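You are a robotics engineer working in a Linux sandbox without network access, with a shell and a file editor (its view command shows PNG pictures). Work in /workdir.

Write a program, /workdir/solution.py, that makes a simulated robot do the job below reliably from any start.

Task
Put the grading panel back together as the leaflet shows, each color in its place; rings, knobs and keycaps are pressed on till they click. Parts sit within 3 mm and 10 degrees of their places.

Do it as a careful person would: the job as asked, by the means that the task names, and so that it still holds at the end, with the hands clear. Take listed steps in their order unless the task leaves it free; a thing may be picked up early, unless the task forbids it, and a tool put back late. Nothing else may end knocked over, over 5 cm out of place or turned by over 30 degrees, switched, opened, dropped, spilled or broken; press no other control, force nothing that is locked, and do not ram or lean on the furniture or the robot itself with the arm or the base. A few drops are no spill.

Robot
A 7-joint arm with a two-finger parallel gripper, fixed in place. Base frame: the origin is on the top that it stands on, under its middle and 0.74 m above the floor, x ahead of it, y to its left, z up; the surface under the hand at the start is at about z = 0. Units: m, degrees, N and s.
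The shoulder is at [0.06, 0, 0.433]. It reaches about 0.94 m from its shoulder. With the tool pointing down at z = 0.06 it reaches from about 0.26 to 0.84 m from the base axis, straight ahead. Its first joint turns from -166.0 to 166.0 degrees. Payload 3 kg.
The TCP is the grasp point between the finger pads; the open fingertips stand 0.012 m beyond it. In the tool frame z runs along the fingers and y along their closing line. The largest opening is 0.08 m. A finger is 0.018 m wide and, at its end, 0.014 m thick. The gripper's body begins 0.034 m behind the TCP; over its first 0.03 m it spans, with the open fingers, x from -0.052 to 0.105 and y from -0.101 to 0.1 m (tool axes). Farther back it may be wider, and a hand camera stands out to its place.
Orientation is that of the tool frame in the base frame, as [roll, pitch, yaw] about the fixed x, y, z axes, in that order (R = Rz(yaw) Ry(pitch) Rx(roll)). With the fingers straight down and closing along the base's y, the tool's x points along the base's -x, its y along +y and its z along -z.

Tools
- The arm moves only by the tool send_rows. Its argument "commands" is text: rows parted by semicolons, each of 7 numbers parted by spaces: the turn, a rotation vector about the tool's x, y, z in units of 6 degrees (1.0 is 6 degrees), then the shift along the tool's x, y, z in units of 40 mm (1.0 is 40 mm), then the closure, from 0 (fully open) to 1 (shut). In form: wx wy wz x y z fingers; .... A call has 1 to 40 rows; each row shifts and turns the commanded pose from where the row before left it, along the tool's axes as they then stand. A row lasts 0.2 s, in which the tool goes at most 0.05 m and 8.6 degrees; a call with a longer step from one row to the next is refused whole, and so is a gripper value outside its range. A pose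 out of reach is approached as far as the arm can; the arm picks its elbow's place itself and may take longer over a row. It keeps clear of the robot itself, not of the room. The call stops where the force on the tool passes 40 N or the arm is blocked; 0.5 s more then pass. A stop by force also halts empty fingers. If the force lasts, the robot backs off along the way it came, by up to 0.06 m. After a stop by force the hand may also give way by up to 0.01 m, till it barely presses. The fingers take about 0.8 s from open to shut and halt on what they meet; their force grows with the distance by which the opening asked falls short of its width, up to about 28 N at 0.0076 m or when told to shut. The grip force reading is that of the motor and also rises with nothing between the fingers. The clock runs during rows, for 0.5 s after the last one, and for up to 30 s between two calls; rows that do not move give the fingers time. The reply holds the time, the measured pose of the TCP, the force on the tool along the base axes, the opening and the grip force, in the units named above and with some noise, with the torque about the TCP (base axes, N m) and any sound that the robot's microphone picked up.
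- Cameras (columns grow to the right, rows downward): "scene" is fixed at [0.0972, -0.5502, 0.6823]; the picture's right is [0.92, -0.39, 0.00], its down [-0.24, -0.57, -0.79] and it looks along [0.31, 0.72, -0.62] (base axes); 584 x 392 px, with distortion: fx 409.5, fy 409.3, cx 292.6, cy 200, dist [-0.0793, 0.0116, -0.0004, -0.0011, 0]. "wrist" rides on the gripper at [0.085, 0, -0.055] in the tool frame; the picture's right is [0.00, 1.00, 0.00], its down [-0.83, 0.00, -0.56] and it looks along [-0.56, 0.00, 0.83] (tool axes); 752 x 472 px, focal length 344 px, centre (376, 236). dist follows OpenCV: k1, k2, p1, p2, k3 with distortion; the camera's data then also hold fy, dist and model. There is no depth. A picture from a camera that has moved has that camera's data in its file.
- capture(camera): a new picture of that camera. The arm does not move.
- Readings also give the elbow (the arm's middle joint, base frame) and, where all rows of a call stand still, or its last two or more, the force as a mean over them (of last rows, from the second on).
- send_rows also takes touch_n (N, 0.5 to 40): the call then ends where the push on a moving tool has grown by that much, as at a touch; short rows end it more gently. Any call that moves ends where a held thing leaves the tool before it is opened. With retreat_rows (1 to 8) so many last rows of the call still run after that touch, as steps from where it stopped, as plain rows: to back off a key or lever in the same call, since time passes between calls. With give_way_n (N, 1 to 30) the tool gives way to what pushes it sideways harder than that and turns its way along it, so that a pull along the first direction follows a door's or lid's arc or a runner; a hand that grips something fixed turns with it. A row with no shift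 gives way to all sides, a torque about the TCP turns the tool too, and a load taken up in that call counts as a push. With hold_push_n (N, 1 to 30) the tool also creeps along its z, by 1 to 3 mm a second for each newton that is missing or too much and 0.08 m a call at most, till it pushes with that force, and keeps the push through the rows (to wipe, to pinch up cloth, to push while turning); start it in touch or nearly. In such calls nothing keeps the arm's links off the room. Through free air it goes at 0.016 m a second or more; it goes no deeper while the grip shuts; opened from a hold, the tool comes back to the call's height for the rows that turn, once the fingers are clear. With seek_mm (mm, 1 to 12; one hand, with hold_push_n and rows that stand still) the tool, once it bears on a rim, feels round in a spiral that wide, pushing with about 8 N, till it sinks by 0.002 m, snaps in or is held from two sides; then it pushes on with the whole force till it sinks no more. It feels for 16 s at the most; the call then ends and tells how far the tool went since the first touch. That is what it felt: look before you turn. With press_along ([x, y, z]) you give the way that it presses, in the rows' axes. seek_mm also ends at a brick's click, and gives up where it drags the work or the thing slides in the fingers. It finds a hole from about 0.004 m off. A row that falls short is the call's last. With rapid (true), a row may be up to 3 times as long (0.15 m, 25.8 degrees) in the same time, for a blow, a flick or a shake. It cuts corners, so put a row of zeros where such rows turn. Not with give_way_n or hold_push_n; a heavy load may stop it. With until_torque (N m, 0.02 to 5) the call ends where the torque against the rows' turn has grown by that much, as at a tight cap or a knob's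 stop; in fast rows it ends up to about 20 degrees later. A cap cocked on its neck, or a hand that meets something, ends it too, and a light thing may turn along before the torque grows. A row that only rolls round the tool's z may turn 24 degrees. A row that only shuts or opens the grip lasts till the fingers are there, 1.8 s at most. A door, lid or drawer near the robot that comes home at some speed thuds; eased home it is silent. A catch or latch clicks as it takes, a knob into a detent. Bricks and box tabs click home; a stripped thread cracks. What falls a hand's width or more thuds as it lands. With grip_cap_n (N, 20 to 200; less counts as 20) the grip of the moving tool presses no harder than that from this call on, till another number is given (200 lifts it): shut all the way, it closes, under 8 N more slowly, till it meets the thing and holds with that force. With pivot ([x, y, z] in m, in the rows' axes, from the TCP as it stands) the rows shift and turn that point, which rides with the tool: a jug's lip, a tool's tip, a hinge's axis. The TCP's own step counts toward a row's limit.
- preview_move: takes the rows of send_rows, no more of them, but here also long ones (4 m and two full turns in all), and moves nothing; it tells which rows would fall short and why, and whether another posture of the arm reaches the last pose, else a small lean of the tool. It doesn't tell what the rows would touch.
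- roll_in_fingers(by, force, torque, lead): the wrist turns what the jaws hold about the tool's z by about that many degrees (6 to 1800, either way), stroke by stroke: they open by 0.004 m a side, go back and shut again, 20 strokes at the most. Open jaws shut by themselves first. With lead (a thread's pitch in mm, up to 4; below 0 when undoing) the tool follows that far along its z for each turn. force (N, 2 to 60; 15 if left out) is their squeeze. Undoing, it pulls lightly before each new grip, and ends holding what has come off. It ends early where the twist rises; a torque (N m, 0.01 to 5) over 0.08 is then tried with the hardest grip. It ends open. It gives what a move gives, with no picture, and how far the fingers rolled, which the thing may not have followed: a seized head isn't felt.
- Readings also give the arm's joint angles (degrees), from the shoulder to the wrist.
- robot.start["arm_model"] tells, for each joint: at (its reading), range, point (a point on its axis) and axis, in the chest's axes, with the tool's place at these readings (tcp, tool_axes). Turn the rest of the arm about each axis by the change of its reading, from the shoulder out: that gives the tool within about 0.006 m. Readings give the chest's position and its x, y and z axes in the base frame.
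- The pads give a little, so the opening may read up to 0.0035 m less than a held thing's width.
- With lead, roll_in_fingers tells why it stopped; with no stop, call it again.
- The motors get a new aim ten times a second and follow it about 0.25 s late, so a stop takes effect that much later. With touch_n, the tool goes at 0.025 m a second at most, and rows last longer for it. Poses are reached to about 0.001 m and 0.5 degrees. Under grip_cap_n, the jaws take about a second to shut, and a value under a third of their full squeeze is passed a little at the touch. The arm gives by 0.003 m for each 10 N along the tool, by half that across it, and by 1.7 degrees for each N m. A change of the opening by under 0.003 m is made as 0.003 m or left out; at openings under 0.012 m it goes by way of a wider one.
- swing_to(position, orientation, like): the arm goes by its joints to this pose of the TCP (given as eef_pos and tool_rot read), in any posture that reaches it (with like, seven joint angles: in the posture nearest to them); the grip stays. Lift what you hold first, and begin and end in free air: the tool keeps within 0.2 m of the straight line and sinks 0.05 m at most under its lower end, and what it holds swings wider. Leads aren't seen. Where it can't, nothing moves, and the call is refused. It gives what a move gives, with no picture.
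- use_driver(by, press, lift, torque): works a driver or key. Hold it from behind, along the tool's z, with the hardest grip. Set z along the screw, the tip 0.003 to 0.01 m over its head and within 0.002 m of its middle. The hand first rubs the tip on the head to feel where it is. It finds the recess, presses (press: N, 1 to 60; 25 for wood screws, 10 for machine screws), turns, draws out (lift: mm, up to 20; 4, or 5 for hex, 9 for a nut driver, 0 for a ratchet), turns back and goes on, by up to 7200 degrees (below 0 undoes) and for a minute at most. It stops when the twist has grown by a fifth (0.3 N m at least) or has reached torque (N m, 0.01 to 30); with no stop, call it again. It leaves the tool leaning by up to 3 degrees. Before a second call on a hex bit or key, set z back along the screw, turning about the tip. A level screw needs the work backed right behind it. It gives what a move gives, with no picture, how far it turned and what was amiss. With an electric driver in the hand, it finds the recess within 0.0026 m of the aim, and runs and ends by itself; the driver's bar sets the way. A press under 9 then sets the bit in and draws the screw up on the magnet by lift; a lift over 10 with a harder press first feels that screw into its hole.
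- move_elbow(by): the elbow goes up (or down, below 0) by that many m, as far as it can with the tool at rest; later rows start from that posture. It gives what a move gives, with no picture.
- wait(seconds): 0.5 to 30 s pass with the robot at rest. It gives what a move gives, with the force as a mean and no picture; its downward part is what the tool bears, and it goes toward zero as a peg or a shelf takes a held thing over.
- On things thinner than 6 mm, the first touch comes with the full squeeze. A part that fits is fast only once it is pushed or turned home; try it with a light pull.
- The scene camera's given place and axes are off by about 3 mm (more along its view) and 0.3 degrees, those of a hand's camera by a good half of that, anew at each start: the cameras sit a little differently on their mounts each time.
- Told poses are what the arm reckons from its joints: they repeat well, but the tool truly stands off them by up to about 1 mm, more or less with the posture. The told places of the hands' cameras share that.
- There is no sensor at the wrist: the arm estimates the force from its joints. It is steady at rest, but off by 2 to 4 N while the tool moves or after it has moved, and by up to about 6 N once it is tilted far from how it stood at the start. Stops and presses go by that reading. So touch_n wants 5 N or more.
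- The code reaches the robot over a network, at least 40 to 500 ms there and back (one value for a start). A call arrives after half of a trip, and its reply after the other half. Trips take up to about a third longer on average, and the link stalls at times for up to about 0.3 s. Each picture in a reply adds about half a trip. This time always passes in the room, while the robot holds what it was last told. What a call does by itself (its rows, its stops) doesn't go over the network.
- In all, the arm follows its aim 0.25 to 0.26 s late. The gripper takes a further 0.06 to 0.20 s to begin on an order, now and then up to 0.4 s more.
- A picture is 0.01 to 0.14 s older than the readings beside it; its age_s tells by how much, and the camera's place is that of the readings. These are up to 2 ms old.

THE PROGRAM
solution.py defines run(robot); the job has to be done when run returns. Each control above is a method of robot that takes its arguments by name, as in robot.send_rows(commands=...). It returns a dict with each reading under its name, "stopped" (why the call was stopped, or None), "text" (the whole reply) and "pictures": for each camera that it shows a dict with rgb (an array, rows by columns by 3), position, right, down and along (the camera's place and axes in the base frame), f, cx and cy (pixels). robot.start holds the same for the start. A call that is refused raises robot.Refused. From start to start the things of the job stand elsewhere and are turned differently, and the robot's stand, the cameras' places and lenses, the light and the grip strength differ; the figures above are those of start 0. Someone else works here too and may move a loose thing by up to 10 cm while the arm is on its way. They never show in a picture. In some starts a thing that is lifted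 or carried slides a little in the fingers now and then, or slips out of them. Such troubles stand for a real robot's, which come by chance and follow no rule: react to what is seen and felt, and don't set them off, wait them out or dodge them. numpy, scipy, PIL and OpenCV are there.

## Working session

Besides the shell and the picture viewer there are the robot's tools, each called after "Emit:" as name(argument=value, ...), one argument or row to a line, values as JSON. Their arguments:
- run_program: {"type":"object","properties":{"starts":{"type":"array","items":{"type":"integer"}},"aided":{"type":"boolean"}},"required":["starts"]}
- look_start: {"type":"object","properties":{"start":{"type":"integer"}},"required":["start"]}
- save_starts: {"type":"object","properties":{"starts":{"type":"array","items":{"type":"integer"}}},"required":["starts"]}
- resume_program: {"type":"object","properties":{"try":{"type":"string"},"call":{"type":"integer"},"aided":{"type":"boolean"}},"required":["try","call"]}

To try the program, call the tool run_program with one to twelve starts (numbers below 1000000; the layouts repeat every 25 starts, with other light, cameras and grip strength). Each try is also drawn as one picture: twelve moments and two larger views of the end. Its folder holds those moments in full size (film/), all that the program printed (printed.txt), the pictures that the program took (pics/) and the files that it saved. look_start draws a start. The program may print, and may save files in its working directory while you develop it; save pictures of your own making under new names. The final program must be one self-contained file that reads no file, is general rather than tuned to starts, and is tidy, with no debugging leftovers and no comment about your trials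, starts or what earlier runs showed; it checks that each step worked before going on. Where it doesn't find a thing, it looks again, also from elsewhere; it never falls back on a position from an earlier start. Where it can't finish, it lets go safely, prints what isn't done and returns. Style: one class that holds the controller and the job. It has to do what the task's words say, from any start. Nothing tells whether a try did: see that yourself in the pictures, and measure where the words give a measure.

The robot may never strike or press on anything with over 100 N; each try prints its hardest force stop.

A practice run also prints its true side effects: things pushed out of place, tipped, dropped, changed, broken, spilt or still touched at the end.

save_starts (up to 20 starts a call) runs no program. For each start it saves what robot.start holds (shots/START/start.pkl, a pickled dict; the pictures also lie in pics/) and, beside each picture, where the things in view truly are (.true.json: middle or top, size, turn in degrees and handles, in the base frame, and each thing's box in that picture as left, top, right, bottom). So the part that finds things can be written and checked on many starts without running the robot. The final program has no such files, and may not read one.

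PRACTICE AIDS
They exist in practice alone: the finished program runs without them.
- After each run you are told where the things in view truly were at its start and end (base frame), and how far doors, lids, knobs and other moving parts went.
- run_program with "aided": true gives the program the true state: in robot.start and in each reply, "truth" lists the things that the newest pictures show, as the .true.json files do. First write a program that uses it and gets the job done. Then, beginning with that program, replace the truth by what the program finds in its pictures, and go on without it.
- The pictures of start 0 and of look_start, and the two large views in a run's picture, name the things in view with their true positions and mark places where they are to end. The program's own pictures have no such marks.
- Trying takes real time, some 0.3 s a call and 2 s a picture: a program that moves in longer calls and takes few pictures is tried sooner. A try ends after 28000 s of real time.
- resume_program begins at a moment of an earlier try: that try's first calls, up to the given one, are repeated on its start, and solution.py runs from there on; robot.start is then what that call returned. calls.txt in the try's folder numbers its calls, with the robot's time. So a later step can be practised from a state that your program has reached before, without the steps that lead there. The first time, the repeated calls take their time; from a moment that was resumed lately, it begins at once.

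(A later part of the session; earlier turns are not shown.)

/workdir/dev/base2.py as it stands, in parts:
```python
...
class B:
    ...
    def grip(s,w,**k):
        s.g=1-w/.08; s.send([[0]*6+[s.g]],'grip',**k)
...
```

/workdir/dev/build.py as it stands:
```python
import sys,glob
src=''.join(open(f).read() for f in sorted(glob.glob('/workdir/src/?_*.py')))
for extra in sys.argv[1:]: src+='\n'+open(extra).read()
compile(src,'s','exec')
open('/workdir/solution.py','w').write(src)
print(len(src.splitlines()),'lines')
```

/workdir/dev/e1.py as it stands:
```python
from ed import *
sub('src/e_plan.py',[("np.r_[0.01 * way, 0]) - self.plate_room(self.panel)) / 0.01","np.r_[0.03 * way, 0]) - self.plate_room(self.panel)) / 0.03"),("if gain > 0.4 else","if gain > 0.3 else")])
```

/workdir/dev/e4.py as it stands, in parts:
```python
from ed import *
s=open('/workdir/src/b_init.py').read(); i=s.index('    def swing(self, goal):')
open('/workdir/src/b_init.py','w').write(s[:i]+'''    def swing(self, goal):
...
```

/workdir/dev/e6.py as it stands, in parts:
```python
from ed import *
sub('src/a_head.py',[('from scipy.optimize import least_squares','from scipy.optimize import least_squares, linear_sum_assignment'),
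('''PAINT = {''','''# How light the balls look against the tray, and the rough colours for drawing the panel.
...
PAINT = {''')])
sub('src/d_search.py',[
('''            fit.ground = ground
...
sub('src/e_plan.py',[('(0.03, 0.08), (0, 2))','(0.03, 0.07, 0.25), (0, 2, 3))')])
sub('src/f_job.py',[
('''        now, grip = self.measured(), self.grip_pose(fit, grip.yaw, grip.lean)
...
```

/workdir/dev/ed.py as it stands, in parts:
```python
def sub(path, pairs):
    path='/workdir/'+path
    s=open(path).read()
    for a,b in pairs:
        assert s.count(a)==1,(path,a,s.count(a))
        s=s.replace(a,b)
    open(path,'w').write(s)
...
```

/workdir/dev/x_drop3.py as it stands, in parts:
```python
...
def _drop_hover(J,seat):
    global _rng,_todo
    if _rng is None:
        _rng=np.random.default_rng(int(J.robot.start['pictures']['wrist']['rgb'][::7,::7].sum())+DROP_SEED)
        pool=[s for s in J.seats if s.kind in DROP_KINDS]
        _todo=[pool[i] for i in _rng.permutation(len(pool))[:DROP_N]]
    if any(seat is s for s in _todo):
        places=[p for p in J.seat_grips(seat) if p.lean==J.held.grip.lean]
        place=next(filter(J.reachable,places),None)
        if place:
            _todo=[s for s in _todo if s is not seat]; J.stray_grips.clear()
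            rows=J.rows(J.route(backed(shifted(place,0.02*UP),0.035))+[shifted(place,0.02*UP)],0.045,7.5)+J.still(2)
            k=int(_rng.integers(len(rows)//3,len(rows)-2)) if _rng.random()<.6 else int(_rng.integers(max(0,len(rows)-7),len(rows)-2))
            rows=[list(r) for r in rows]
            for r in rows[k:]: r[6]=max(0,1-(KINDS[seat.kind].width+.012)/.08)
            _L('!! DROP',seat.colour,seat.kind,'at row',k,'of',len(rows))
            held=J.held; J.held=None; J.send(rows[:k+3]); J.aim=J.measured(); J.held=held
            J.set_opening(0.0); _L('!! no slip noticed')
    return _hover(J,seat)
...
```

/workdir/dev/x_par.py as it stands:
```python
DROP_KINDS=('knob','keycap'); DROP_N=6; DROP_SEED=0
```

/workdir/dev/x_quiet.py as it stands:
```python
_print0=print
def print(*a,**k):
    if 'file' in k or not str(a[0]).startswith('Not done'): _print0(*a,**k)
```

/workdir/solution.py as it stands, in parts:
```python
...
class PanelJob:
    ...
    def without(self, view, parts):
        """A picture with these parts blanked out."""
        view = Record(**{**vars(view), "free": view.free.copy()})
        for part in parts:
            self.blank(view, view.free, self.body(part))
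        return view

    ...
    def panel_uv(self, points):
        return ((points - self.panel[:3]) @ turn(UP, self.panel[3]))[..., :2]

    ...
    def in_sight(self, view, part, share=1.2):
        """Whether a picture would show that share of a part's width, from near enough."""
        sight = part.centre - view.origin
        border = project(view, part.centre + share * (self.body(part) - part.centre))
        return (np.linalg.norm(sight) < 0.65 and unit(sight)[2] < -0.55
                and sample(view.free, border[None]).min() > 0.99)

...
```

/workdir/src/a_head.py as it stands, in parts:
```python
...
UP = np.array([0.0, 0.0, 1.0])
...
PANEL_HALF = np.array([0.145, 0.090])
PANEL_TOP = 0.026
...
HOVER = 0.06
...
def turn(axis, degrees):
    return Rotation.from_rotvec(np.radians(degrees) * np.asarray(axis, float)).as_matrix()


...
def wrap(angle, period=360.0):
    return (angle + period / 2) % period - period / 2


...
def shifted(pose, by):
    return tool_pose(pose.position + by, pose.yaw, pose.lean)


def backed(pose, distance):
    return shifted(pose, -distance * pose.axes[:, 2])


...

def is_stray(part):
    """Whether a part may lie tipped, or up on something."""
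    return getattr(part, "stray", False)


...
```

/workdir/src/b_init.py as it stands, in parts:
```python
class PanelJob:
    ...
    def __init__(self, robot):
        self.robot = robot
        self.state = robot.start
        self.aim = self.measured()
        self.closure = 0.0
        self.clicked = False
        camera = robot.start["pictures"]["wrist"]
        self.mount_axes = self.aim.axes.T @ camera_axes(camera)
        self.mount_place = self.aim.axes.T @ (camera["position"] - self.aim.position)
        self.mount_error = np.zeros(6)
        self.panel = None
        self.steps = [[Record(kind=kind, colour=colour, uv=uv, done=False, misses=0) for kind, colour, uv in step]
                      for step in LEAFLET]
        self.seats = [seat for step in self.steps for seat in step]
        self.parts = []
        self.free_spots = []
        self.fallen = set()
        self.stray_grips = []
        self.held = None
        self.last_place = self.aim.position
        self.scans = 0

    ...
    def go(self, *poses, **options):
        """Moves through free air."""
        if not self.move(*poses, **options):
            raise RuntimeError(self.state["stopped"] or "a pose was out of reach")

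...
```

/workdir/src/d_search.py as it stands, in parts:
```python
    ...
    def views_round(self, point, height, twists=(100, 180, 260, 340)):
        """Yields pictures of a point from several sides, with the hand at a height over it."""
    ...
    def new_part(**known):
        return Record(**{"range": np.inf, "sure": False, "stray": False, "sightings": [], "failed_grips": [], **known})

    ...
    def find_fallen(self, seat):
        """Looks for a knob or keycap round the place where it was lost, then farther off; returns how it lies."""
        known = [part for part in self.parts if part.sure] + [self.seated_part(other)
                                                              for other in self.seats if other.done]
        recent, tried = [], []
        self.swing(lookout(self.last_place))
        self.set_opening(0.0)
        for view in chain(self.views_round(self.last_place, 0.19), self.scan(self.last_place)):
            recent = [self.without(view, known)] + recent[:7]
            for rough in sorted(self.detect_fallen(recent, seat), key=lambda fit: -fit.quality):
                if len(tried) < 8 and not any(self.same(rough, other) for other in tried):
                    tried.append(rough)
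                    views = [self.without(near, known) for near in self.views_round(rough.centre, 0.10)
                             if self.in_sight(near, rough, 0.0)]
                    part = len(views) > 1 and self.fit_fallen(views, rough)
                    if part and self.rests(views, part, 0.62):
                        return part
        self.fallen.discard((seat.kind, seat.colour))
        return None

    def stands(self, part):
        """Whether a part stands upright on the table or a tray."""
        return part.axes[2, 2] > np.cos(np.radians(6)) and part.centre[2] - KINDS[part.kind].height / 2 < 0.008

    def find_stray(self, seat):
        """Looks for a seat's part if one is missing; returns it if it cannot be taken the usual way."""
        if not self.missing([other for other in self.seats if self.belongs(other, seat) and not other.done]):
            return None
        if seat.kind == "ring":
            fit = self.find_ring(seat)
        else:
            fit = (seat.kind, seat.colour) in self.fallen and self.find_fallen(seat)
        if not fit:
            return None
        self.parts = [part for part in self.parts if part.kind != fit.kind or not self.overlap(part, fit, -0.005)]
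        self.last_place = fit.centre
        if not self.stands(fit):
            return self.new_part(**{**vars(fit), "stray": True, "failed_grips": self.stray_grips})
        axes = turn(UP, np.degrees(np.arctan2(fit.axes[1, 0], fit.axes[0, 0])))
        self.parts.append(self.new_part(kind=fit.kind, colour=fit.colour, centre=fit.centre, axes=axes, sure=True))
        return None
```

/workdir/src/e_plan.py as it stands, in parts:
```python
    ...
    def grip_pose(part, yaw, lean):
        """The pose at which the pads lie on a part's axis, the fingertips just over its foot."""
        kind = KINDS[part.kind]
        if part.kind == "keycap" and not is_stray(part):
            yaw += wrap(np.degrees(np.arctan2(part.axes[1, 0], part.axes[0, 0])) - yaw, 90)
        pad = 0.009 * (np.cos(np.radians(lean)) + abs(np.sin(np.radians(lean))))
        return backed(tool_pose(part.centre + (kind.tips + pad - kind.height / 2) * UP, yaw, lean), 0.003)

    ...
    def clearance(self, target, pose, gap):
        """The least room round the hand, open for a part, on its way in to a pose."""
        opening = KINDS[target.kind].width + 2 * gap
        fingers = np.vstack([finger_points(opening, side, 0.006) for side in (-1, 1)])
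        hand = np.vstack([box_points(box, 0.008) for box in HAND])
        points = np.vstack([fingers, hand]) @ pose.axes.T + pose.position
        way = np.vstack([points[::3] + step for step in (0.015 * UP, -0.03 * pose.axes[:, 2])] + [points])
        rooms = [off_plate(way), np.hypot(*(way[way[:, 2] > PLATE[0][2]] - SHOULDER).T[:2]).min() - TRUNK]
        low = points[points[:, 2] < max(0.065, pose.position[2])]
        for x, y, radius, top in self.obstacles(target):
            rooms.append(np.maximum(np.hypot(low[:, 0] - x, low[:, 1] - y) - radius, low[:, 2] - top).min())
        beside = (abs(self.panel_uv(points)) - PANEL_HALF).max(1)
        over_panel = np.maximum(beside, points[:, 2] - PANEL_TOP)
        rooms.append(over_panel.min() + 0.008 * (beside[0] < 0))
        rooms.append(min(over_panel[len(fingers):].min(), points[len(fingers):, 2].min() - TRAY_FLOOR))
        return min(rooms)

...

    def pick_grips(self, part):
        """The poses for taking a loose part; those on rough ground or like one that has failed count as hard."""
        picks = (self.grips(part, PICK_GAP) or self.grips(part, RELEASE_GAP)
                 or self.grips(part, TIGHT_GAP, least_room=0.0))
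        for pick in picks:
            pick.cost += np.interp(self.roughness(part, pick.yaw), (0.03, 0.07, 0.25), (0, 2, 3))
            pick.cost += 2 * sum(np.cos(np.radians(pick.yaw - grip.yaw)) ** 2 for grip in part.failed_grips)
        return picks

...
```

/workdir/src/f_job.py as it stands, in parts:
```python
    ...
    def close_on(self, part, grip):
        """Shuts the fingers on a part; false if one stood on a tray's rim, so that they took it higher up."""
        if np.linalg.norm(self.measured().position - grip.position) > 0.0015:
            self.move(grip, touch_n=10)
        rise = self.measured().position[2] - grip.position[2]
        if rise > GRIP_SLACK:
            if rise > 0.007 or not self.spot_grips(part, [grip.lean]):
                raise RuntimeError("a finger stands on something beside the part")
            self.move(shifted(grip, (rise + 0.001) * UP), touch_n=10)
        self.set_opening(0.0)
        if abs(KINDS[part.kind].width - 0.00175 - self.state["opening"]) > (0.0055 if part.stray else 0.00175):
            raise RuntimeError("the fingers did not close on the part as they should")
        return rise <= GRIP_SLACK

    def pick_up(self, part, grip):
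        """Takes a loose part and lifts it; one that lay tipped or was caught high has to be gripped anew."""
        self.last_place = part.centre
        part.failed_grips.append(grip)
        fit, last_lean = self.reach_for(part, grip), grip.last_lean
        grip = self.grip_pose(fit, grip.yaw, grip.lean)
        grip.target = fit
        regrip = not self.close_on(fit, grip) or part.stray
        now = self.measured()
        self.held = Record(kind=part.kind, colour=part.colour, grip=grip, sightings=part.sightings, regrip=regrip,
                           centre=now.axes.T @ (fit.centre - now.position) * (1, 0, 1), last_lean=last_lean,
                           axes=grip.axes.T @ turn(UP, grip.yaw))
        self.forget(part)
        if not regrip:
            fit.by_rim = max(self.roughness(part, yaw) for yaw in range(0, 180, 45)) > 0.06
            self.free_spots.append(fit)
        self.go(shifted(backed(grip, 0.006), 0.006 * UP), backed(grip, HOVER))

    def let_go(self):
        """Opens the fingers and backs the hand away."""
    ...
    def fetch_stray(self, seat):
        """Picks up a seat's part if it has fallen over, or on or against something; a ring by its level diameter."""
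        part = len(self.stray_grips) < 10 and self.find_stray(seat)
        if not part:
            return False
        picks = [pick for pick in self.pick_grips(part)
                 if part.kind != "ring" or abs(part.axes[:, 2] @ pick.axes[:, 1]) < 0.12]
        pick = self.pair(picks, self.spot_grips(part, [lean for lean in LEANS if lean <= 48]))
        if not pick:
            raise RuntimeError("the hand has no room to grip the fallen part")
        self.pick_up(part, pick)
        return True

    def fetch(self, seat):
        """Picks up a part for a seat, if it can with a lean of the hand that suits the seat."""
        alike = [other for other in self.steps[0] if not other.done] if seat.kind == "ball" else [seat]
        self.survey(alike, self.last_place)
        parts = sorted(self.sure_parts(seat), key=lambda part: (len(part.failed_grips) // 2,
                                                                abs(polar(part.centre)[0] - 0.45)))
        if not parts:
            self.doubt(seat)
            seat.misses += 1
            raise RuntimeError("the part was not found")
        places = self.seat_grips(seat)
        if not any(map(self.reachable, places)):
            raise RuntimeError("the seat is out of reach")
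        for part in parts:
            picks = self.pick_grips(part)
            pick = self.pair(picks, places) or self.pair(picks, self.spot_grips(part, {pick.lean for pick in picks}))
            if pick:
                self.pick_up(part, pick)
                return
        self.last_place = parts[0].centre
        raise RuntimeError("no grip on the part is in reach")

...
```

View /workdir/dev/a.jpg

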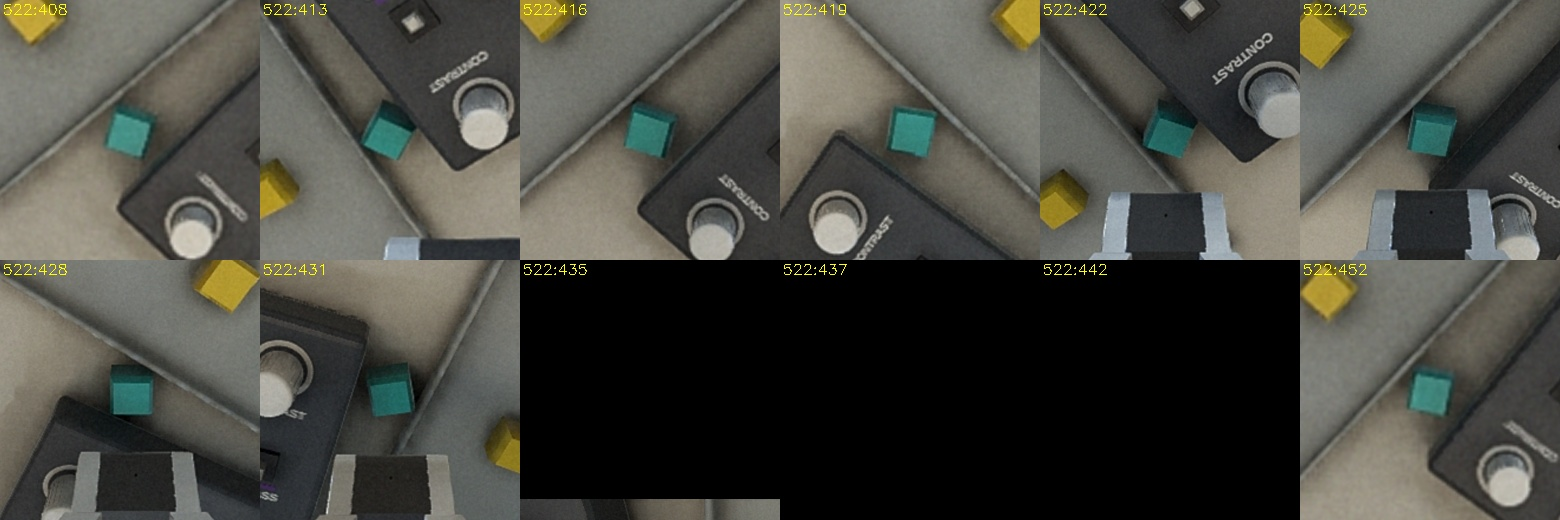

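```bash
cd /workdir; cp -r src src_v10a; cat dev/ed.py; cd dev; python3 - <<'E'
from ed import *
sub('e_plan.py','''        beside = (abs(self.panel_uv(points)) - PANEL_HALF).max(1)
        over_panel = np.maximum(beside, points[:, 2] - PANEL_TOP)
        rooms.append(over_panel.min() + 0.008 * (beside[0] < 0))
''','''        over_panel = np.maximum((abs(self.panel_uv(points)) - PANEL_HALF).max(1), points[:, 2] - PANEL_TOP)
        rooms.append(over_panel.min() + 0.008 * np.all(abs(self.panel_uv(target.centre)) < PANEL_HALF))
''')
sub('e_plan.py','''    def pick_grips(self, part):''','''    def failures(self, part):
        """The grips that were tried in vain where a part lies."""
        return [grip for grip in self.failed_grips if np.linalg.norm(grip.target.centre - part.centre) < 0.012]

    def pick_grips(self, part):''')
sub('e_plan.py','''2 * sum(np.cos(np.radians(pick.yaw - grip.yaw)) ** 2 for grip in part.failed_grips)''','''4 * sum(np.cos(np.radians(pick.yaw - grip.yaw)) ** 2 for grip in self.failures(part))''')
sub('b_init.py','self.stray_grips = []','self.failed_grips = []')
sub('d_search.py','''"sightings": [], "failed_grips": [], **known})''','''"sightings": [], **known})''')
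sub('d_search.py','''self.views_round(rough.centre, 0.10)''','''self.views_round(rough.centre, rough.centre[2] + 0.085)''')
sub('d_search.py','''        if not self.stands(fit):
            return self.new_part(**{**vars(fit), "stray": True, "failed_grips": self.stray_grips})
        axes = turn(UP, np.degrees(np.arctan2(fit.axes[1, 0], fit.axes[0, 0])))
        self.parts.append(self.new_part(kind=fit.kind, colour=fit.colour, centre=fit.centre, axes=axes, sure=True))
        return None
''','''        upright = self.new_part(kind=fit.kind, colour=fit.colour, centre=fit.centre, axes=turn(UP, yaw_of(fit)),
                                sure=True)
        if self.stands(fit) and self.pick_grips(upright):
            self.parts.append(upright)
            return None
        return self.new_part(**{**vars(fit), "stray": True})
''')
sub('e_plan.py','''yaw += wrap(np.degrees(np.arctan2(part.axes[1, 0], part.axes[0, 0])) - yaw, 90)''','''yaw += wrap(yaw_of(part) - yaw, 90)''')
sub('a_head.py','''def is_stray(part):''','''def yaw_of(part):
    return np.degrees(np.arctan2(part.axes[1, 0], part.axes[0, 0]))


def is_stray(part):''')
sub('f_job.py','(0.0055 if part.stray else 0.00175)','(0.01 if part.stray else 0.00175)')
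sub('f_job.py','''        part.failed_grips.append(grip)
''','''        self.failed_grips.append(grip)
''')
sub('f_job.py','''        self.go(shifted(backed(grip, 0.006), 0.006 * UP), backed(grip, HOVER))
''','''        self.go(shifted(backed(grip, 0.006), 0.006 * UP), backed(grip, HOVER))
        self.failed_grips.pop()
''')
sub('f_job.py','''        part = len(self.stray_grips) < 10 and self.find_stray(seat)
''','''        part = self.find_stray(seat)
''')
sub('f_job.py','''        if not pick:
            raise RuntimeError("the hand has no room''','''        if not pick:
            seat.misses += 1
            raise RuntimeError("the hand has no room''')
sub('f_job.py','''(len(part.failed_grips) // 2,''','''(len(self.failures(part)) // 2,''')
E
cd ..; sed -i 's/; J.stray_grips.clear()//' dev/x_drop3.py; grep -n "failed_grips" -r src dev/x_*.py dev/rp.py; python3 dev/build.py; awk 'length>120' solution.py
```

```text
def sub(path, pairs):
    path='/workdir/'+path
    s=open(path).read()
    for a,b in pairs:
        assert s.count(a)==1,(path,a,s.count(a))
        s=s.replace(a,b)
    open(path,'w').write(s)
def cut(path,a,b,new=''):
    path='/workdir/'+path
    s=open(path).read(); i=s.index(a); j=s.index(b,i); open(path,'w').write(s[:i]+new+s[j:])
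src/e_plan.py:114:            pick.cost += 2 * sum(np.cos(np.radians(pick.yaw - grip.yaw)) ** 2 for grip in part.failed_grips)
src/f_job.py:63:        part.failed_grips.append(grip)
src/f_job.py:198:        parts = sorted(self.sure_parts(seat), key=lambda part: (len(part.failed_grips) // 2,
src/d_search.py:84:        return Record(**{"range": np.inf, "sure": False, "stray": False, "sightings": [], "failed_grips": [], **known})
src/d_search.py:177:            return self.new_part(**{**vars(fit), "stray": True, "failed_grips": self.stray_grips})
dev/x_log.py:58:def _lean(p): return dict(vars(p),failed_grips=[],ground=None,sightings=[Record(**dict(vars(s),ground=None)) for s in p.sightings])
dev/x_shuffle.py:37:                before=Record(**vars(part)); before.failed_grips=[]
1572 linesTraceback (most recent call last):
  File "<stdin>", line 2, in <module>
TypeError: sub() takes 2 positional arguments but 3 were given
```

```bash
cd /workdir/dev; cat >> ed.py <<'E'
def s1(name,a,b): sub('src/'+name,[(a,b)])
E
python3 - <<'E'
from ed import s1 as sub
sub('e_plan.py','''        beside = (abs(self.panel_uv(points)) - PANEL_HALF).max(1)
        over_panel = np.maximum(beside, points[:, 2] - PANEL_TOP)
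        rooms.append(over_panel.min() + 0.008 * (beside[0] < 0))
''','''        over_panel = np.maximum((abs(self.panel_uv(points)) - PANEL_HALF).max(1), points[:, 2] - PANEL_TOP)
        rooms.append(over_panel.min() + 0.008 * np.all(abs(self.panel_uv(target.centre)) < PANEL_HALF))
''')
sub('e_plan.py','''    def pick_grips(self, part):''','''    def failures(self, part):
        """The grips that were tried in vain where a part lies."""
        return [grip for grip in self.failed_grips if np.linalg.norm(grip.target.centre - part.centre) < 0.012]

    def pick_grips(self, part):''')
sub('e_plan.py','''2 * sum(np.cos(np.radians(pick.yaw - grip.yaw)) ** 2 for grip in part.failed_grips)''','''4 * sum(np.cos(np.radians(pick.yaw - grip.yaw)) ** 2 for grip in self.failures(part))''')
sub('b_init.py','self.stray_grips = []','self.failed_grips = []')
sub('d_search.py','''"sightings": [], "failed_grips": [], **known})''','''"sightings": [], **known})''')
sub('d_search.py','''self.views_round(rough.centre, 0.10)''','''self.views_round(rough.centre, rough.centre[2] + 0.085)''')
sub('d_search.py','''        if not self.stands(fit):
            return self.new_part(**{**vars(fit), "stray": True, "failed_grips": self.stray_grips})
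        axes = turn(UP, np.degrees(np.arctan2(fit.axes[1, 0], fit.axes[0, 0])))
        self.parts.append(self.new_part(kind=fit.kind, colour=fit.colour, centre=fit.centre, axes=axes, sure=True))
        return None
''','''        part = self.new_part(kind=fit.kind, colour=fit.colour, centre=fit.centre, axes=turn(UP, yaw_of(fit)), sure=True)
        if self.stands(fit) and self.pick_grips(part):
            self.parts.append(part)
            return None
        return self.new_part(**{**vars(fit), "stray": True})
''')
sub('e_plan.py','''yaw += wrap(np.degrees(np.arctan2(part.axes[1, 0], part.axes[0, 0])) - yaw, 90)''','''yaw += wrap(yaw_of(part) - yaw, 90)''')
sub('a_head.py','''def is_stray(part):''','''def yaw_of(part):
    return np.degrees(np.arctan2(part.axes[1, 0], part.axes[0, 0]))


def is_stray(part):''')
sub('f_job.py','(0.0055 if part.stray else 0.00175)','(0.01 if part.stray else 0.00175)')
sub('f_job.py','''        part.failed_grips.append(grip)
''','''        self.failed_grips.append(grip)
''')
sub('f_job.py','''        self.go(shifted(backed(grip, 0.006), 0.006 * UP), backed(grip, HOVER))
''','''        self.go(shifted(backed(grip, 0.006), 0.006 * UP), backed(grip, HOVER))
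        self.failed_grips.pop()
''')
sub('f_job.py','''        part = len(self.stray_grips) < 10 and self.find_stray(seat)
''','''        part = self.find_stray(seat)
''')
sub('f_job.py','''        if not pick:
            raise RuntimeError("the hand has no room''','''        if not pick:
            seat.misses += 1
            raise RuntimeError("the hand has no room''')
sub('f_job.py','''(len(part.failed_grips) // 2,''','''(len(self.failures(part)) // 2,''')
E
cd ..; grep -n "failed_grips" -r src; python3 dev/build.py; awk 'length>120' solution.py; cat dev/s4.py | head -50; cat dev/rp.py
```

```text
src/b_init.py:22:        self.failed_grips = []
src/e_plan.py:109:        return [grip for grip in self.failed_grips if np.linalg.norm(grip.target.centre - part.centre) < 0.012]
src/f_job.py:63:        self.failed_grips.append(grip)
src/f_job.py:77:        self.failed_grips.pop()
1581 lines
                    views = [self.without(near, known) for near in self.views_round(rough.centre, rough.centre[2] + 0.085)
from sets import *
from s1 import tilt
sets=[S for S in allsets() if S['truth']]
for i,S in enumerate(sets):
    t=S['truth']; V=[]; c=np.array(t['centre'])
    for k in S['near']:
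        J,v,s=restore(S['run'],k); V.append(J.without(v,[J.seated_part(x) for x in J.seats if x.done]))
    f=J.fit_fallen(V,Record(kind=S['kind'],colour=S['colour'],centre=c+(.002,-.002,.003)))
    J.parts=[p for p in J.parts if p.sure and np.linalg.norm(p.centre-c)>.012]
    ok=J.rests(V,f,.62)
    msg=''
    if not J.stands(f):
        part=J.new_part(**vars(f)); J.reachable=lambda p:True
        T=truth(int(S['run'][9:])); J.free_spots=[Record(kind=k,centre=np.r_[q,TRAY_FLOOR+KINDS[k].height/2],by_rim=False) for k,_,q in T]
        t0=time.time(); picks=J.pick_grips(part); places=J.spot_grips(part,[l for l in LEANS if l<=48]); p=J.pair(picks,places)
        msg='picks %d places %d '%(len(picks),len(places))+('NONE' if not p else 'twist %.0f lean %d->%d cost %.1f turn %.1f gap %.1f'%(p.twist,p.lean,p.last_lean,p.cost,J.turning_cost(p,p.last_lean),p.gap*1e3))+' %.1fs'%(time.time()-t0)
    print(i,t['name'],t['tilt'],int(c[2]*1e3),'fit %.0f q %.2f'%(tilt(f),f.quality),ok,'' if abs(tilt(f)-t['tilt'])<12 else '<<<<<',msg)
import sys; sys.path.insert(0,'/workdir/dev')
from off import *
def states(run): return pickle.load(open(f'/workdir/runs/{run}/states.pkl','rb'))
def picfile(run,call):
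    F=sorted(glob.glob('/workdir/runs/%s/pics/*_wrist.png'%run),key=lambda f:int(os.path.basename(f).split('_')[0]))
    if call==0: return F[0]
    S=_S.setdefault(run,None) or states(run); _S[run]=S
    return F[1+[x['call'] for x in S].index(call)]
_S={}
def restore(run,call):
    S=_S.setdefault(run,None) or states(run); _S[run]=S
    s=[x for x in S if x['call']==call][0]
    st=dict(S[0]['state']); J=job(0)
    p0=loadpic(picfile(run,0)); 
    J.state=s['state']; J.aim=J.measured(); J.panel=s['panel']; J.mount_error=s['err']
    pic=loadpic(picfile(run,call))
    A=camera_axes(p0); R0=np.diag([-1.,1,-1])
    J.mount_axes=J.aim.axes.T@camera_axes(pic); J.mount_place=J.aim.axes.T@(pic['position']-J.aim.position)
    J.held=s['held'] and Record(**s['held'])
    for seat,d in zip(J.seats,s['done']): seat.done=d
    J.parts=[Record(**p) for p in s['parts']]
    return J,J.make_view(pic),s

def sheet(items,out='/workdir/dev/a.jpg',cols=2,s=.85):
    ims=[]
    for im,label in items:
        im=cv2.resize(np.ascontiguousarray(im[...,::-1]),None,fx=s,fy=s,interpolation=cv2.INTER_AREA if s<1 else cv2.INTER_CUBIC); cv2.putText(im,str(label),(3,14),0,.45,(0,255,255),1); ims.append(im)
    ims+=[0*ims[0]]*(-len(ims)%cols)
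    cv2.imwrite(out,np.vstack([np.hstack(ims[i:i+cols]) for i in range(0,len(ims),cols)]))
```

```bash
cd /workdir/dev; python3 - <<'E'
from ed import s1 as sub
sub('d_search.py','''                    views = [self.without(near, known) for near in self.views_round(rough.centre, rough.centre[2] + 0.085)
                             if self.in_sight(near, rough, 0.0)]
''','''                    close = self.views_round(rough.centre, rough.centre[2] + 0.085)
                    views = [self.without(near, known) for near in close if self.in_sight(near, rough, 0.0)]
''')
E
cd ..; python3 dev/build.py; awk 'length>120' solution.py; echo "DROP_KINDS=('ring','knob','keycap'); DROP_N=6; DROP_SEED=3" > dev/x_par.py; python3 dev/build.py dev/x_log.py dev/x_quiet.py dev/x_par.py dev/x_drop3.py
```

```text
1581 lines
1693 lines
```

Emit:
run_program(
  starts=[510,513,516,521],
  aided=true,
)

```text
start 510: the program ran to its end; ended at 1967 s after 1326 calls; force stops 0; side effects: none; picture: runs/058_start510/film.png
truly, at the start (base frame, m): grading panel middle [0.401, -0.276, 0.019], turned 179.0 degrees; black trackball middle [0.639, -0.294, 0.022], turned -2.0 degrees; grey trackball middle [0.636, -0.378, 0.022], turned -2.0 degrees; white trackball middle [0.642, -0.209, 0.022], turned -2.0 degrees; trackball ring middle [0.665, -0.048, 0.007], turned -6.0 degrees; trackball ring middle [0.739, -0.297, 0.011], turned -2.0 degrees; trackball ring middle [0.736, -0.382, 0.011], turned -2.0 degrees; red knob middle [0.175, -0.295, 0.014], turned 0.0 degrees; green knob middle [0.035, -0.295, 0.014], turned 0.0 degrees; blue knob middle [0.105, -0.345, 0.014], turned 0.0 degrees; white knob middle [0.105, -0.195, 0.014], turned 0.0 degrees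; white knob middle [0.105, -0.245, 0.014], turned 0.0 degrees; white knob middle [0.175, -0.395, 0.014], turned 0.0 degrees; yellow keycap middle [0.035, -0.195, 0.012], turned 171.0 degrees; yellow keycap middle [0.175, -0.345, 0.012], turned 180.0 degrees; teal keycap middle [0.175, -0.245, 0.012], turned -171.0 degrees
truly, at the end (base frame, m): grading panel middle [0.4, -0.275, 0.019], turned 179.0 degrees; black trackball middle [0.494, -0.231, 0.029], turned 14.0 degrees; grey trackball middle [0.402, -0.229, 0.029], turned -2.0 degrees; white trackball middle [0.309, -0.227, 0.029], turned -34.0 degrees; trackball ring middle [0.309, -0.227, 0.033], turned -35.0 degrees; trackball ring middle [0.401, -0.229, 0.033], turned 44.0 degrees; trackball ring middle [0.493, -0.231, 0.033], turned -35.0 degrees; red knob middle [0.514, -0.345, 0.038], turned 45.0 degrees; green knob middle [0.468, -0.344, 0.038], turned 45.0 degrees; blue knob middle [0.422, -0.343, 0.038], turned 44.0 degrees; white knob middle [0.376, -0.343, 0.038], turned 0.0 degrees; white knob middle [0.33, -0.342, 0.038], turned -56.0 degrees; white knob middle [0.284, -0.341, 0.038], turned -2.0 degrees; yellow keycap middle [0.418, -0.296, 0.052], turned -114.0 degrees; yellow keycap middle [0.483, -0.297, 0.037], turned 0.0 degrees; teal keycap middle [0.45, -0.297, 0.037], turned -91.0 degrees
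calls 1326 pics 392 real 2289 s

start 513: the program ran to its end; ended at 2673 s after 1597 calls; force stops 0; side effects: gp knob4 on the floor; picture: runs/058_start513/film.png
truly, at the start (base frame, m): grading panel middle [0.378, -0.321, 0.019], turned 76.0 degrees; black trackball middle [0.593, -0.298, 0.022], turned -3.0 degrees; grey trackball middle [0.589, -0.383, 0.022], turned -3.0 degrees; white trackball middle [0.597, -0.213, 0.022], turned -3.0 degrees; trackball ring middle [0.719, -0.015, 0.007], turned 75.0 degrees; trackball ring middle [0.693, -0.303, 0.011], turned -3.0 degrees; trackball ring middle [0.689, -0.388, 0.011], turned -3.0 degrees; red knob middle [0.175, -0.295, 0.014], turned 0.0 degrees; green knob middle [0.035, -0.295, 0.014], turned 0.0 degrees; blue knob middle [0.105, -0.345, 0.014], turned 0.0 degrees; white knob middle [0.105, -0.195, 0.014], turned 0.0 degrees; white knob middle [0.105, -0.245, 0.014], turned 0.0 degrees; white knob middle [0.175, -0.395, 0.014], turned 0.0 degrees; yellow keycap middle [0.035, -0.195, 0.012], turned 171.0 degrees; yellow keycap middle [0.175, -0.345, 0.012], turned 180.0 degrees; teal keycap middle [0.175, -0.245, 0.012], turned -171.0 degrees
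truly, at the end (base frame, m): grading panel middle [0.377, -0.32, 0.019], turned 76.0 degrees; black trackball middle [0.399, -0.421, 0.029], turned -18.0 degrees; grey trackball middle [0.422, -0.332, 0.029], turned -18.0 degrees; white trackball middle [0.444, -0.242, 0.029], turned -18.0 degrees; trackball ring middle [0.444, -0.242, 0.033], turned 60.0 degrees; trackball ring middle [0.48, -0.326, 0.026], turned 4.0 degrees; trackball ring middle [0.421, -0.331, 0.033], turned -2.0 degrees; red knob middle [0.283, -0.415, 0.038], turned 14.0 degrees; green knob middle [0.294, -0.371, 0.038], turned 20.0 degrees; blue knob middle [0.305, -0.326, 0.038], turned 30.0 degrees; white knob middle [0.327, -0.237, 0.038], turned -15.0 degrees; white knob middle [0.338, -0.192, 0.038], turned 44.0 degrees; yellow keycap middle [0.329, -0.427, 0.037], turned 166.0 degrees; yellow keycap middle [0.337, -0.395, 0.037], turned -13.0 degrees; teal keycap middle [0.345, -0.363, 0.037], turned 166.0 degrees; teal keycap middle [0.352, -0.331, 0.037], turned 166.0 degrees
calls 1597 pics 549 real 2952 s

start 516: the program ran to its end; ended at 2802 s after 1553 calls; force stops 0; side effects: none; picture: runs/058_start516/film.png
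truly, at the start (base frame, m): grading panel middle [0.468, 0.16, 0.019], turned -35.0 degrees; black trackball middle [0.681, 0.283, 0.022], turned 42.0 degrees; grey trackball middle [0.738, 0.22, 0.022], turned 42.0 degrees; white trackball middle [0.624, 0.346, 0.022], turned 42.0 degrees; trackball ring middle [0.698, 0.413, 0.011], turned 42.0 degrees; trackball ring middle [0.755, 0.35, 0.011], turned 42.0 degrees; trackball ring middle [0.812, 0.287, 0.011], turned 42.0 degrees; red knob middle [0.395, -0.034, 0.014], turned 43.0 degrees; green knob middle [0.292, -0.129, 0.014], turned 43.0 degrees; blue knob middle [0.377, -0.118, 0.014], turned 43.0 degrees; white knob middle [0.275, -0.008, 0.014], turned 43.0 degrees; white knob middle [0.309, -0.045, 0.014], turned 43.0 degrees; white knob middle [0.463, -0.107, 0.014], turned 43.0 degrees; yellow keycap middle [0.429, -0.071, 0.012], turned -137.0 degrees; teal keycap middle [0.361, 0.003, 0.012], turned -128.0 degrees; teal keycap middle [0.411, -0.155, 0.012], turned -146.0 degrees
truly, at the end (base frame, m): grading panel middle [0.467, 0.16, 0.019], turned -35.0 degrees; black trackball middle [0.365, 0.175, 0.029], turned 42.0 degrees; grey trackball middle [0.441, 0.122, 0.029], turned 41.0 degrees; white trackball middle [0.517, 0.069, 0.029], turned 27.0 degrees; trackball ring middle [0.365, 0.175, 0.033], turned 75.0 degrees; trackball ring middle [0.441, 0.122, 0.033], turned -118.0 degrees; trackball ring middle [0.516, 0.069, 0.033], turned -116.0 degrees; red knob middle [0.412, 0.281, 0.038], turned 88.0 degrees; green knob middle [0.345, -0.08, 0.013], turned -106.0 degrees; blue knob middle [0.487, 0.229, 0.038], turned 89.0 degrees; white knob middle [0.562, 0.176, 0.038], turned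 114.0 degrees; white knob middle [0.6, 0.15, 0.038], turned 169.0 degrees; white knob middle [0.525, 0.202, 0.038], turned 77.0 degrees; yellow keycap middle [0.411, 0.224, 0.037], turned 145.0 degrees; yellow keycap middle [0.384, 0.243, 0.037], turned -35.0 degrees; teal keycap middle [0.465, 0.186, 0.037], turned -125.0 degrees
calls 1553 pics 376 real 2742 s

start 521: the program ran to its end; ended at 1501 s after 811 calls; force stops 0; side effects: none; picture: runs/058_start521/film.png
truly, at the start (base frame, m): grading panel middle [0.311, 0.406, 0.019], turned -10.0 degrees; black trackball middle [0.286, 0.648, 0.022], turned 78.0 degrees; grey trackball middle [0.369, 0.63, 0.022], turned 78.0 degrees; white trackball middle [0.203, 0.666, 0.022], turned 78.0 degrees; trackball ring middle [0.224, 0.764, 0.011], turned 78.0 degrees; trackball ring middle [0.307, 0.746, 0.011], turned 78.0 degrees; trackball ring middle [0.39, 0.727, 0.011], turned 78.0 degrees; red knob middle [0.295, 0.225, 0.014], turned 90.0 degrees; green knob middle [0.295, 0.085, 0.014], turned 90.0 degrees; blue knob middle [0.345, 0.155, 0.014], turned 90.0 degrees; white knob middle [0.195, 0.155, 0.014], turned 90.0 degrees; white knob middle [0.245, 0.155, 0.014], turned 90.0 degrees; white knob middle [0.395, 0.225, 0.014], turned 90.0 degrees; yellow keycap middle [0.195, 0.085, 0.012], turned -99.0 degrees; yellow keycap middle [0.345, 0.225, 0.012], turned -90.0 degrees; teal keycap middle [0.245, 0.225, 0.012], turned -81.0 degrees
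truly, at the end (base frame, m): grading panel middle [0.31, 0.406, 0.019], turned -10.0 degrees; black trackball middle [0.212, 0.377, 0.029], turned 73.0 degrees; grey trackball middle [0.302, 0.361, 0.029], turned 73.0 degrees; white trackball middle [0.392, 0.344, 0.029], turned 49.0 degrees; trackball ring middle [0.211, 0.377, 0.033], turned -179.0 degrees; trackball ring middle [0.302, 0.361, 0.033], turned -58.0 degrees; trackball ring middle [0.392, 0.344, 0.033], turned 151.0 degrees; red knob middle [0.209, 0.493, 0.038], turned 120.0 degrees; green knob middle [0.254, 0.485, 0.038], turned 105.0 degrees; blue knob middle [0.299, 0.477, 0.038], turned 91.0 degrees; white knob middle [0.435, 0.452, 0.038], turned -60.0 degrees; white knob middle [0.39, 0.46, 0.038], turned 179.0 degrees; white knob middle [0.345, 0.469, 0.038], turned 60.0 degrees; yellow keycap middle [0.232, 0.441, 0.037], turned 79.0 degrees; yellow keycap middle [0.2, 0.447, 0.037], turned 169.0 degrees; teal keycap middle [0.297, 0.429, 0.037], turned -101.0 degrees
calls 811 pics 182 real 1750 s
```

```bash
cd /workdir; python3 dev/build.py; for s in 510 513 516 521; do echo "== $s"; grep -E "^!!|PRINT" runs/058_start$s/log.txt | grep -v "!! recover" | grep -v "slipped out" | sed 's/ truth.*//; s/rough \[[^]]*\]//' | cut -c1-130 | uniq -c | head -48; done
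```

```text
1581 lines
== 510
      1 !! DROP silver ring at row 6 of 13
      1 !! stray pick tilt 1 twist 148 lean 0 -> 0 cost 0.2 gap 7.0
      1 !! DROP silver ring at row 11 of 14
      1 !! stray pick tilt 5 twist 178 lean 0 -> 0 cost 0.3 gap 7.3
      1 !! DROP white knob at row 3 of 8
      1 !! fallen:  q 0.78 views 4 fit [157.0, -364.0, 14.0] tilt 179 q 0.81 True
      1 !! stray pick tilt 179 twist 275 lean 52 -> -12 cost 6.3 gap 7.0
      1 !! fallen:  q 0.82 views 4 fit [178.0, -388.0, 13.0] tilt 89 q 0.83 True
      1 !! stray pick tilt 89 twist 333 lean -20 -> 44 cost 5.4 gap 7.2
      1 PRINT white knob: the hand met something on its way to the part
      1 !! fallen:  q 0.88 views 4 fit [178.0, -388.0, 13.0] tilt 90 q 0.88 True
      1 !! stray pick tilt 90 twist 238 lean 0 -> 0 cost 0.9 gap 7.6
      1 !! fallen:  q 0.89 views 4 fit [175.0, -396.0, 13.0] tilt 91 q 0.85 True
      1 !! stray pick tilt 91 twist 278 lean -20 -> 44 cost 4.1 gap 7.1
      1 !! fallen:  q 0.80 views 4 fit [663.0, -55.0, 10.0] tilt 2 q 0.73 True
      1 !! DROP white knob at row 10 of 13
      1 !! fallen:  q 0.79 views 4 fit [347.0, -355.0, 35.0] tilt 87 q 0.78 True
      1 !! stray pick tilt 87 twist 201 lean 0 -> 0 cost 2.5 gap 8.5
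      1 !! fallen:  q 0.89 views 4 fit [175.0, -391.0, 13.0] tilt 87 q 0.82 True
      1 !! stray pick tilt 87 twist 359 lean -12 -> 48 cost 6.9 gap 7.1
      1 !! fallen:  q 0.73 views 4 fit [661.0, -49.0, 10.0] tilt 1 q 0.73 True
      1 !! DROP yellow keycap at row 6 of 20
      1 !! fallen:  q 0.58 views 4 fit [241.0, -256.0, 10.0] tilt 90 q 0.75 True
      1 !! stray pick tilt 90 twist 235 lean 0 -> 0 cost 3.6 gap 8.7
      1 !! fallen:  q 0.77 views 4 fit [173.0, -293.0, 14.0] tilt 90 q 0.86 True
      1 !! stray pick tilt 90 twist 80 lean 44 -> -20 cost 6.8 gap 7.1
      1 !! fallen:  q 0.76 views 4 fit [173.0, -294.0, 12.0] tilt 1 q 0.83 True
      1 !! DROP yellow keycap at row 15 of 22
      1 !! fallen: none found
      1 PRINT yellow keycap: the part was not found
      1 !! fallen: none found
      1 PRINT yellow keycap: the part was not found
      1 !! fallen: none found
      1 PRINT yellow keycap: the part was not found
      1 !! fallen: none found
      1 PRINT yellow keycap: the part was not found
      1 PRINT calls 1326 pics 392 real 2289 s
== 513
      1 !! DROP silver ring at row 8 of 13
      4 PRINT silver ring: the part was not found
      1 !! DROP green knob at row 10 of 13
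      1 !! fallen:  q 0.67 views 4 fit [295.0, -371.0, 38.0] tilt 1 q 0.80 True
      1 !! stray pick tilt 1 twist 178 lean 0 -> 0 cost 0.1 gap 7.1
      1 !! fallen:  q 0.93 views 4 fit [718.0, -14.0, 9.0] tilt 0 q 0.90 True
      1 !! DROP white knob at row 10 of 13
      1 !! fallen:  q 0.76 views 4 fit [398.0, -258.0, 34.0] tilt 91 q 0.77 True
      1 !! stray pick tilt 91 twist 217 lean 0 -> 0 cost 4.4 gap 10.6
      1 !! fallen:  q 0.56 views 4 fit [1.0, -535.0, 17.0] tilt 11 q 0.16 False
      1 !! fallen:  q 0.56 views 4 fit [313.0, -280.0, 34.0] tilt 34 q 0.39 False
      1 !! fallen:  q 0.53 views 4 fit [469.0, -311.0, 35.0] tilt 58 q 0.46 False
      1 !! fallen:  q 0.52 views 4 fit [461.0, -328.0, 39.0] tilt 55 q 0.41 False
      1 !! fallen:  q 0.52 views 4 fit [476.0, -313.0, 10.0] tilt 47 q 0.39 False
      1 !! fallen:  q 0.58 views 4 fit [328.0, -236.0, 24.0] tilt 85 q 0.44 False
      1 !! fallen: none found
      1 PRINT white knob: the part was not found
      1 !! fallen:  q 0.59 views 4 fit [317.0, -282.0, 25.0] tilt 50 q 0.62 False
      1 !! fallen: none found
      1 PRINT white knob: the part was not found
      1 !! fallen:  q 0.54 views 4 fit [310.0, -283.0, 34.0] tilt 21 q 0.39 False
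      1 !! fallen: none found
      1 PRINT white knob: the part was not found
      1 !! fallen:  q 0.51 views 4 fit [316.0, -282.0, 25.0] tilt 129 q 0.53 False
      1 !! fallen: none found
      1 PRINT white knob: the part was not found
      1 !! DROP yellow keycap at row 4 of 8
      1 !! fallen:  q 0.73 views 4 fit [300.0, -411.0, 35.0] tilt 89 q 0.82 True
      1 !! stray pick tilt 89 twist 260 lean -12 -> 0 cost 5.0 gap 4.0
      1 !! fallen:  q 0.71 views 4 fit [174.0, -394.0, 13.0] tilt 90 q 0.80 True
      1 !! stray pick tilt 90 twist 359 lean -12 -> 48 cost 3.8 gap 7.0
      1 !! fallen:  q 0.78 views 4 fit [177.0, -293.0, 11.0] tilt 0 q 0.85 True
      1 !! DROP orange keycap at row 4 of 13
      1 !! fallen:  q 0.89 views 4 fit [142.0, -300.0, 11.0] tilt 0 q 0.90 True
      1 PRINT calls 1597 pics 549 real 2952 s
== 516
      1 !! DROP silver ring at row 20 of 26
      1 !! stray pick tilt 9 twist 221 lean 0 -> 0 cost 0.9 gap 7.0
      1 !! DROP green knob at row 10 of 17
      1 !! fallen:  q 0.76 views 4 fit [377.0, 134.0, 36.0] tilt 179 q 0.87 True
      1 !! stray pick tilt 179 twist 274 lean -20 -> 44 cost 4.3 gap 7.0
      1 !! fallen:  q 0.78 views 4 fit [296.0, -132.0, 13.0] tilt 88 q 0.87 True
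      1 !! stray pick tilt 88 twist 134 lean 0 -> 0 cost 1.2 gap 7.3
      1 !! fallen:  q 0.83 views 4 fit [398.0, -34.0, 13.0] tilt 88 q 0.80 True
      1 !! stray pick tilt 88 twist 186 lean 0 -> 0 cost 0.3 gap 7.2
      1 !! fallen:  q 0.78 views 4 fit [397.0, -34.0, 13.0] tilt 89 q 0.77 True
      1 !! stray pick tilt 89 twist 186 lean 0 -> 0 cost 0.2 gap 7.2
      1 !! fallen:  q 0.78 views 4 fit [396.0, -32.0, 13.0] tilt 88 q 0.81 True
      1 !! stray pick tilt 88 twist 185 lean 0 -> 0 cost 0.2 gap 7.2
      1 !! fallen:  q 0.69 views 4 fit [396.0, -32.0, 13.0] tilt 88 q 0.79 True
      1 !! stray pick tilt 88 twist 185 lean 0 -> 0 cost 0.0 gap 7.0
      1 !! fallen:  q 0.83 views 4 fit [380.0, -117.0, 13.0] tilt 89 q 0.78 True
      1 !! stray pick tilt 89 twist 185 lean 0 -> 0 cost 0.1 gap 7.0
      1 !! fallen:  q 0.81 views 4 fit [380.0, -117.0, 13.0] tilt 88 q 0.76 True
      1 !! stray pick tilt 88 twist 185 lean 0 -> 0 cost 0.1 gap 7.1
      1 !! fallen:  q 0.83 views 4 fit [381.0, -118.0, 13.0] tilt 88 q 0.79 True
      1 !! stray pick tilt 88 twist 185 lean 0 -> 0 cost 0.1 gap 7.1
      1 !! fallen:  q 0.81 views 4 fit [381.0, -117.0, 13.0] tilt 88 q 0.75 True
      1 !! stray pick tilt 88 twist 185 lean 0 -> 0 cost 0.3 gap 7.2
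      1 !! fallen:  q 0.81 views 4 fit [379.0, -118.0, 13.0] tilt 89 q 0.75 True
      1 !! stray pick tilt 89 twist 185 lean 0 -> 0 cost 0.2 gap 7.1
      1 !! DROP white knob at row 7 of 14
      1 !! fallen:  q 0.80 views 4 fit [473.0, 91.0, 36.0] tilt 1 q 0.82 True
      1 !! stray pick tilt 1 twist 123 lean 0 -> 0 cost 0.7 gap 7.1
      1 !! fallen:  q 0.63 views 4 fit [465.0, -106.0, 14.0] tilt 1 q 0.67 True
      1 !! DROP white knob at row 10 of 14
      1 !! fallen:  q 0.55 views 4 fit [576.0, 127.0, 39.0] tilt 150 q 0.72 True
      1 !! stray pick tilt 150 twist 104 lean 36 -> 0 cost 5.9 gap 7.5
      1 !! fallen:  q 0.76 views 4 fit [460.0, -102.0, 13.0] tilt 88 q 0.78 True
      1 !! stray pick tilt 88 twist 359 lean -12 -> 48 cost 4.0 gap 7.2
      1 !! fallen:  q 0.72 views 4 fit [398.0, -24.0, 14.0] tilt 3 q 0.68 True
      1 !! DROP yellow keycap at row 5 of 12
      1 !! fallen:  q 0.54 views 4 fit [401.0, 80.0, 11.0] tilt 117 q 0.75 True
      1 !! stray pick tilt 117 twist 227 lean 0 -> 0 cost 3.6 gap 3.0
      1 !! fallen:  q 0.84 views 4 fit [399.0, -23.0, 14.0] tilt 90 q 0.78 True
      1 !! stray pick tilt 90 twist 82 lean -20 -> 44 cost 4.3 gap 7.2
      1 !! fallen:  q 0.74 views 4 fit [394.0, -36.0, 12.0] tilt 2 q 0.87 True
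      1 !! DROP orange keycap at row 29 of 34
      1 !! fallen:  q 0.64 views 4 fit [463.0, 159.0, 34.0] tilt 179 q 0.64 True
      1 !! stray pick tilt 179 twist 218 lean 0 -> 0 cost 4.8 gap 9.6
      1 !! fallen:  q 0.85 views 4 fit [362.0, 3.0, 12.0] tilt 179 q 0.90 True
      1 !! stray pick tilt 179 twist 282 lean -20 -> 44 cost 3.1 gap 7.1
      1 !! fallen:  q 0.88 views 4 fit [396.0, -40.0, 14.0] tilt 90 q 0.80 True
      1 !! stray pick tilt 90 twist 253 lean 44 -> -20 cost 5.4 gap 7.6
== 521
      1 !! DROP silver ring at row 19 of 22
      1 !! stray pick tilt 2 twist 172 lean 0 -> -12 cost 0.0 gap 7.0
      1 !! DROP silver ring at row 27 of 30
      1 !! stray pick tilt 6 twist 164 lean 0 -> -12 cost 0.1 gap 7.0
      1 !! DROP white knob at row 8 of 12
      1 !! fallen:  q 0.86 views 4 fit [349.0, 449.0, 35.0] tilt 0 q 0.85 True
      1 !! stray pick tilt 0 twist 198 lean 0 -> 0 cost 0.8 gap 7.1
      1 !! fallen:  q 0.84 views 4 fit [293.0, 226.0, 13.0] tilt 2 q 0.77 True
      1 PRINT white knob: the part is no longer where it was seen
      1 !! fallen:  q 0.77 views 4 fit [334.0, 177.0, 13.0] tilt 1 q 0.73 True
      1 !! DROP white knob at row 10 of 14
      1 !! fallen:  q 0.84 views 4 fit [379.0, 430.0, 35.0] tilt 87 q 0.83 True
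      1 !! stray pick tilt 87 twist 205 lean -20 -> 44 cost 5.3 gap 7.4
      1 !! fallen:  q 0.73 views 4 fit [337.0, 159.0, 13.0] tilt 1 q 0.77 True
      1 !! DROP yellow keycap at row 5 of 12
      1 !! fallen:  q 0.87 views 4 fit [260.0, 360.0, 33.0] tilt 1 q 0.87 True
      1 !! stray pick tilt 1 twist 119 lean 0 -> 0 cost 2.1 gap 7.8
      1 !! fallen:  q 0.82 views 4 fit [293.0, 227.0, 11.0] tilt 0 q 0.84 True
      1 !! DROP teal keycap at row 24 of 33
      1 !! fallen:  q 0.80 views 4 fit [286.0, 402.0, 33.0] tilt 1 q 0.88 True
      1 !! stray pick tilt 1 twist 224 lean 0 -> 0 cost 1.1 gap 7.3
      1 !! fallen:  q 0.90 views 4 fit [291.0, 228.0, 11.0] tilt 1 q 0.88 True
      1 PRINT calls 811 pics 182 real 1750 s
```

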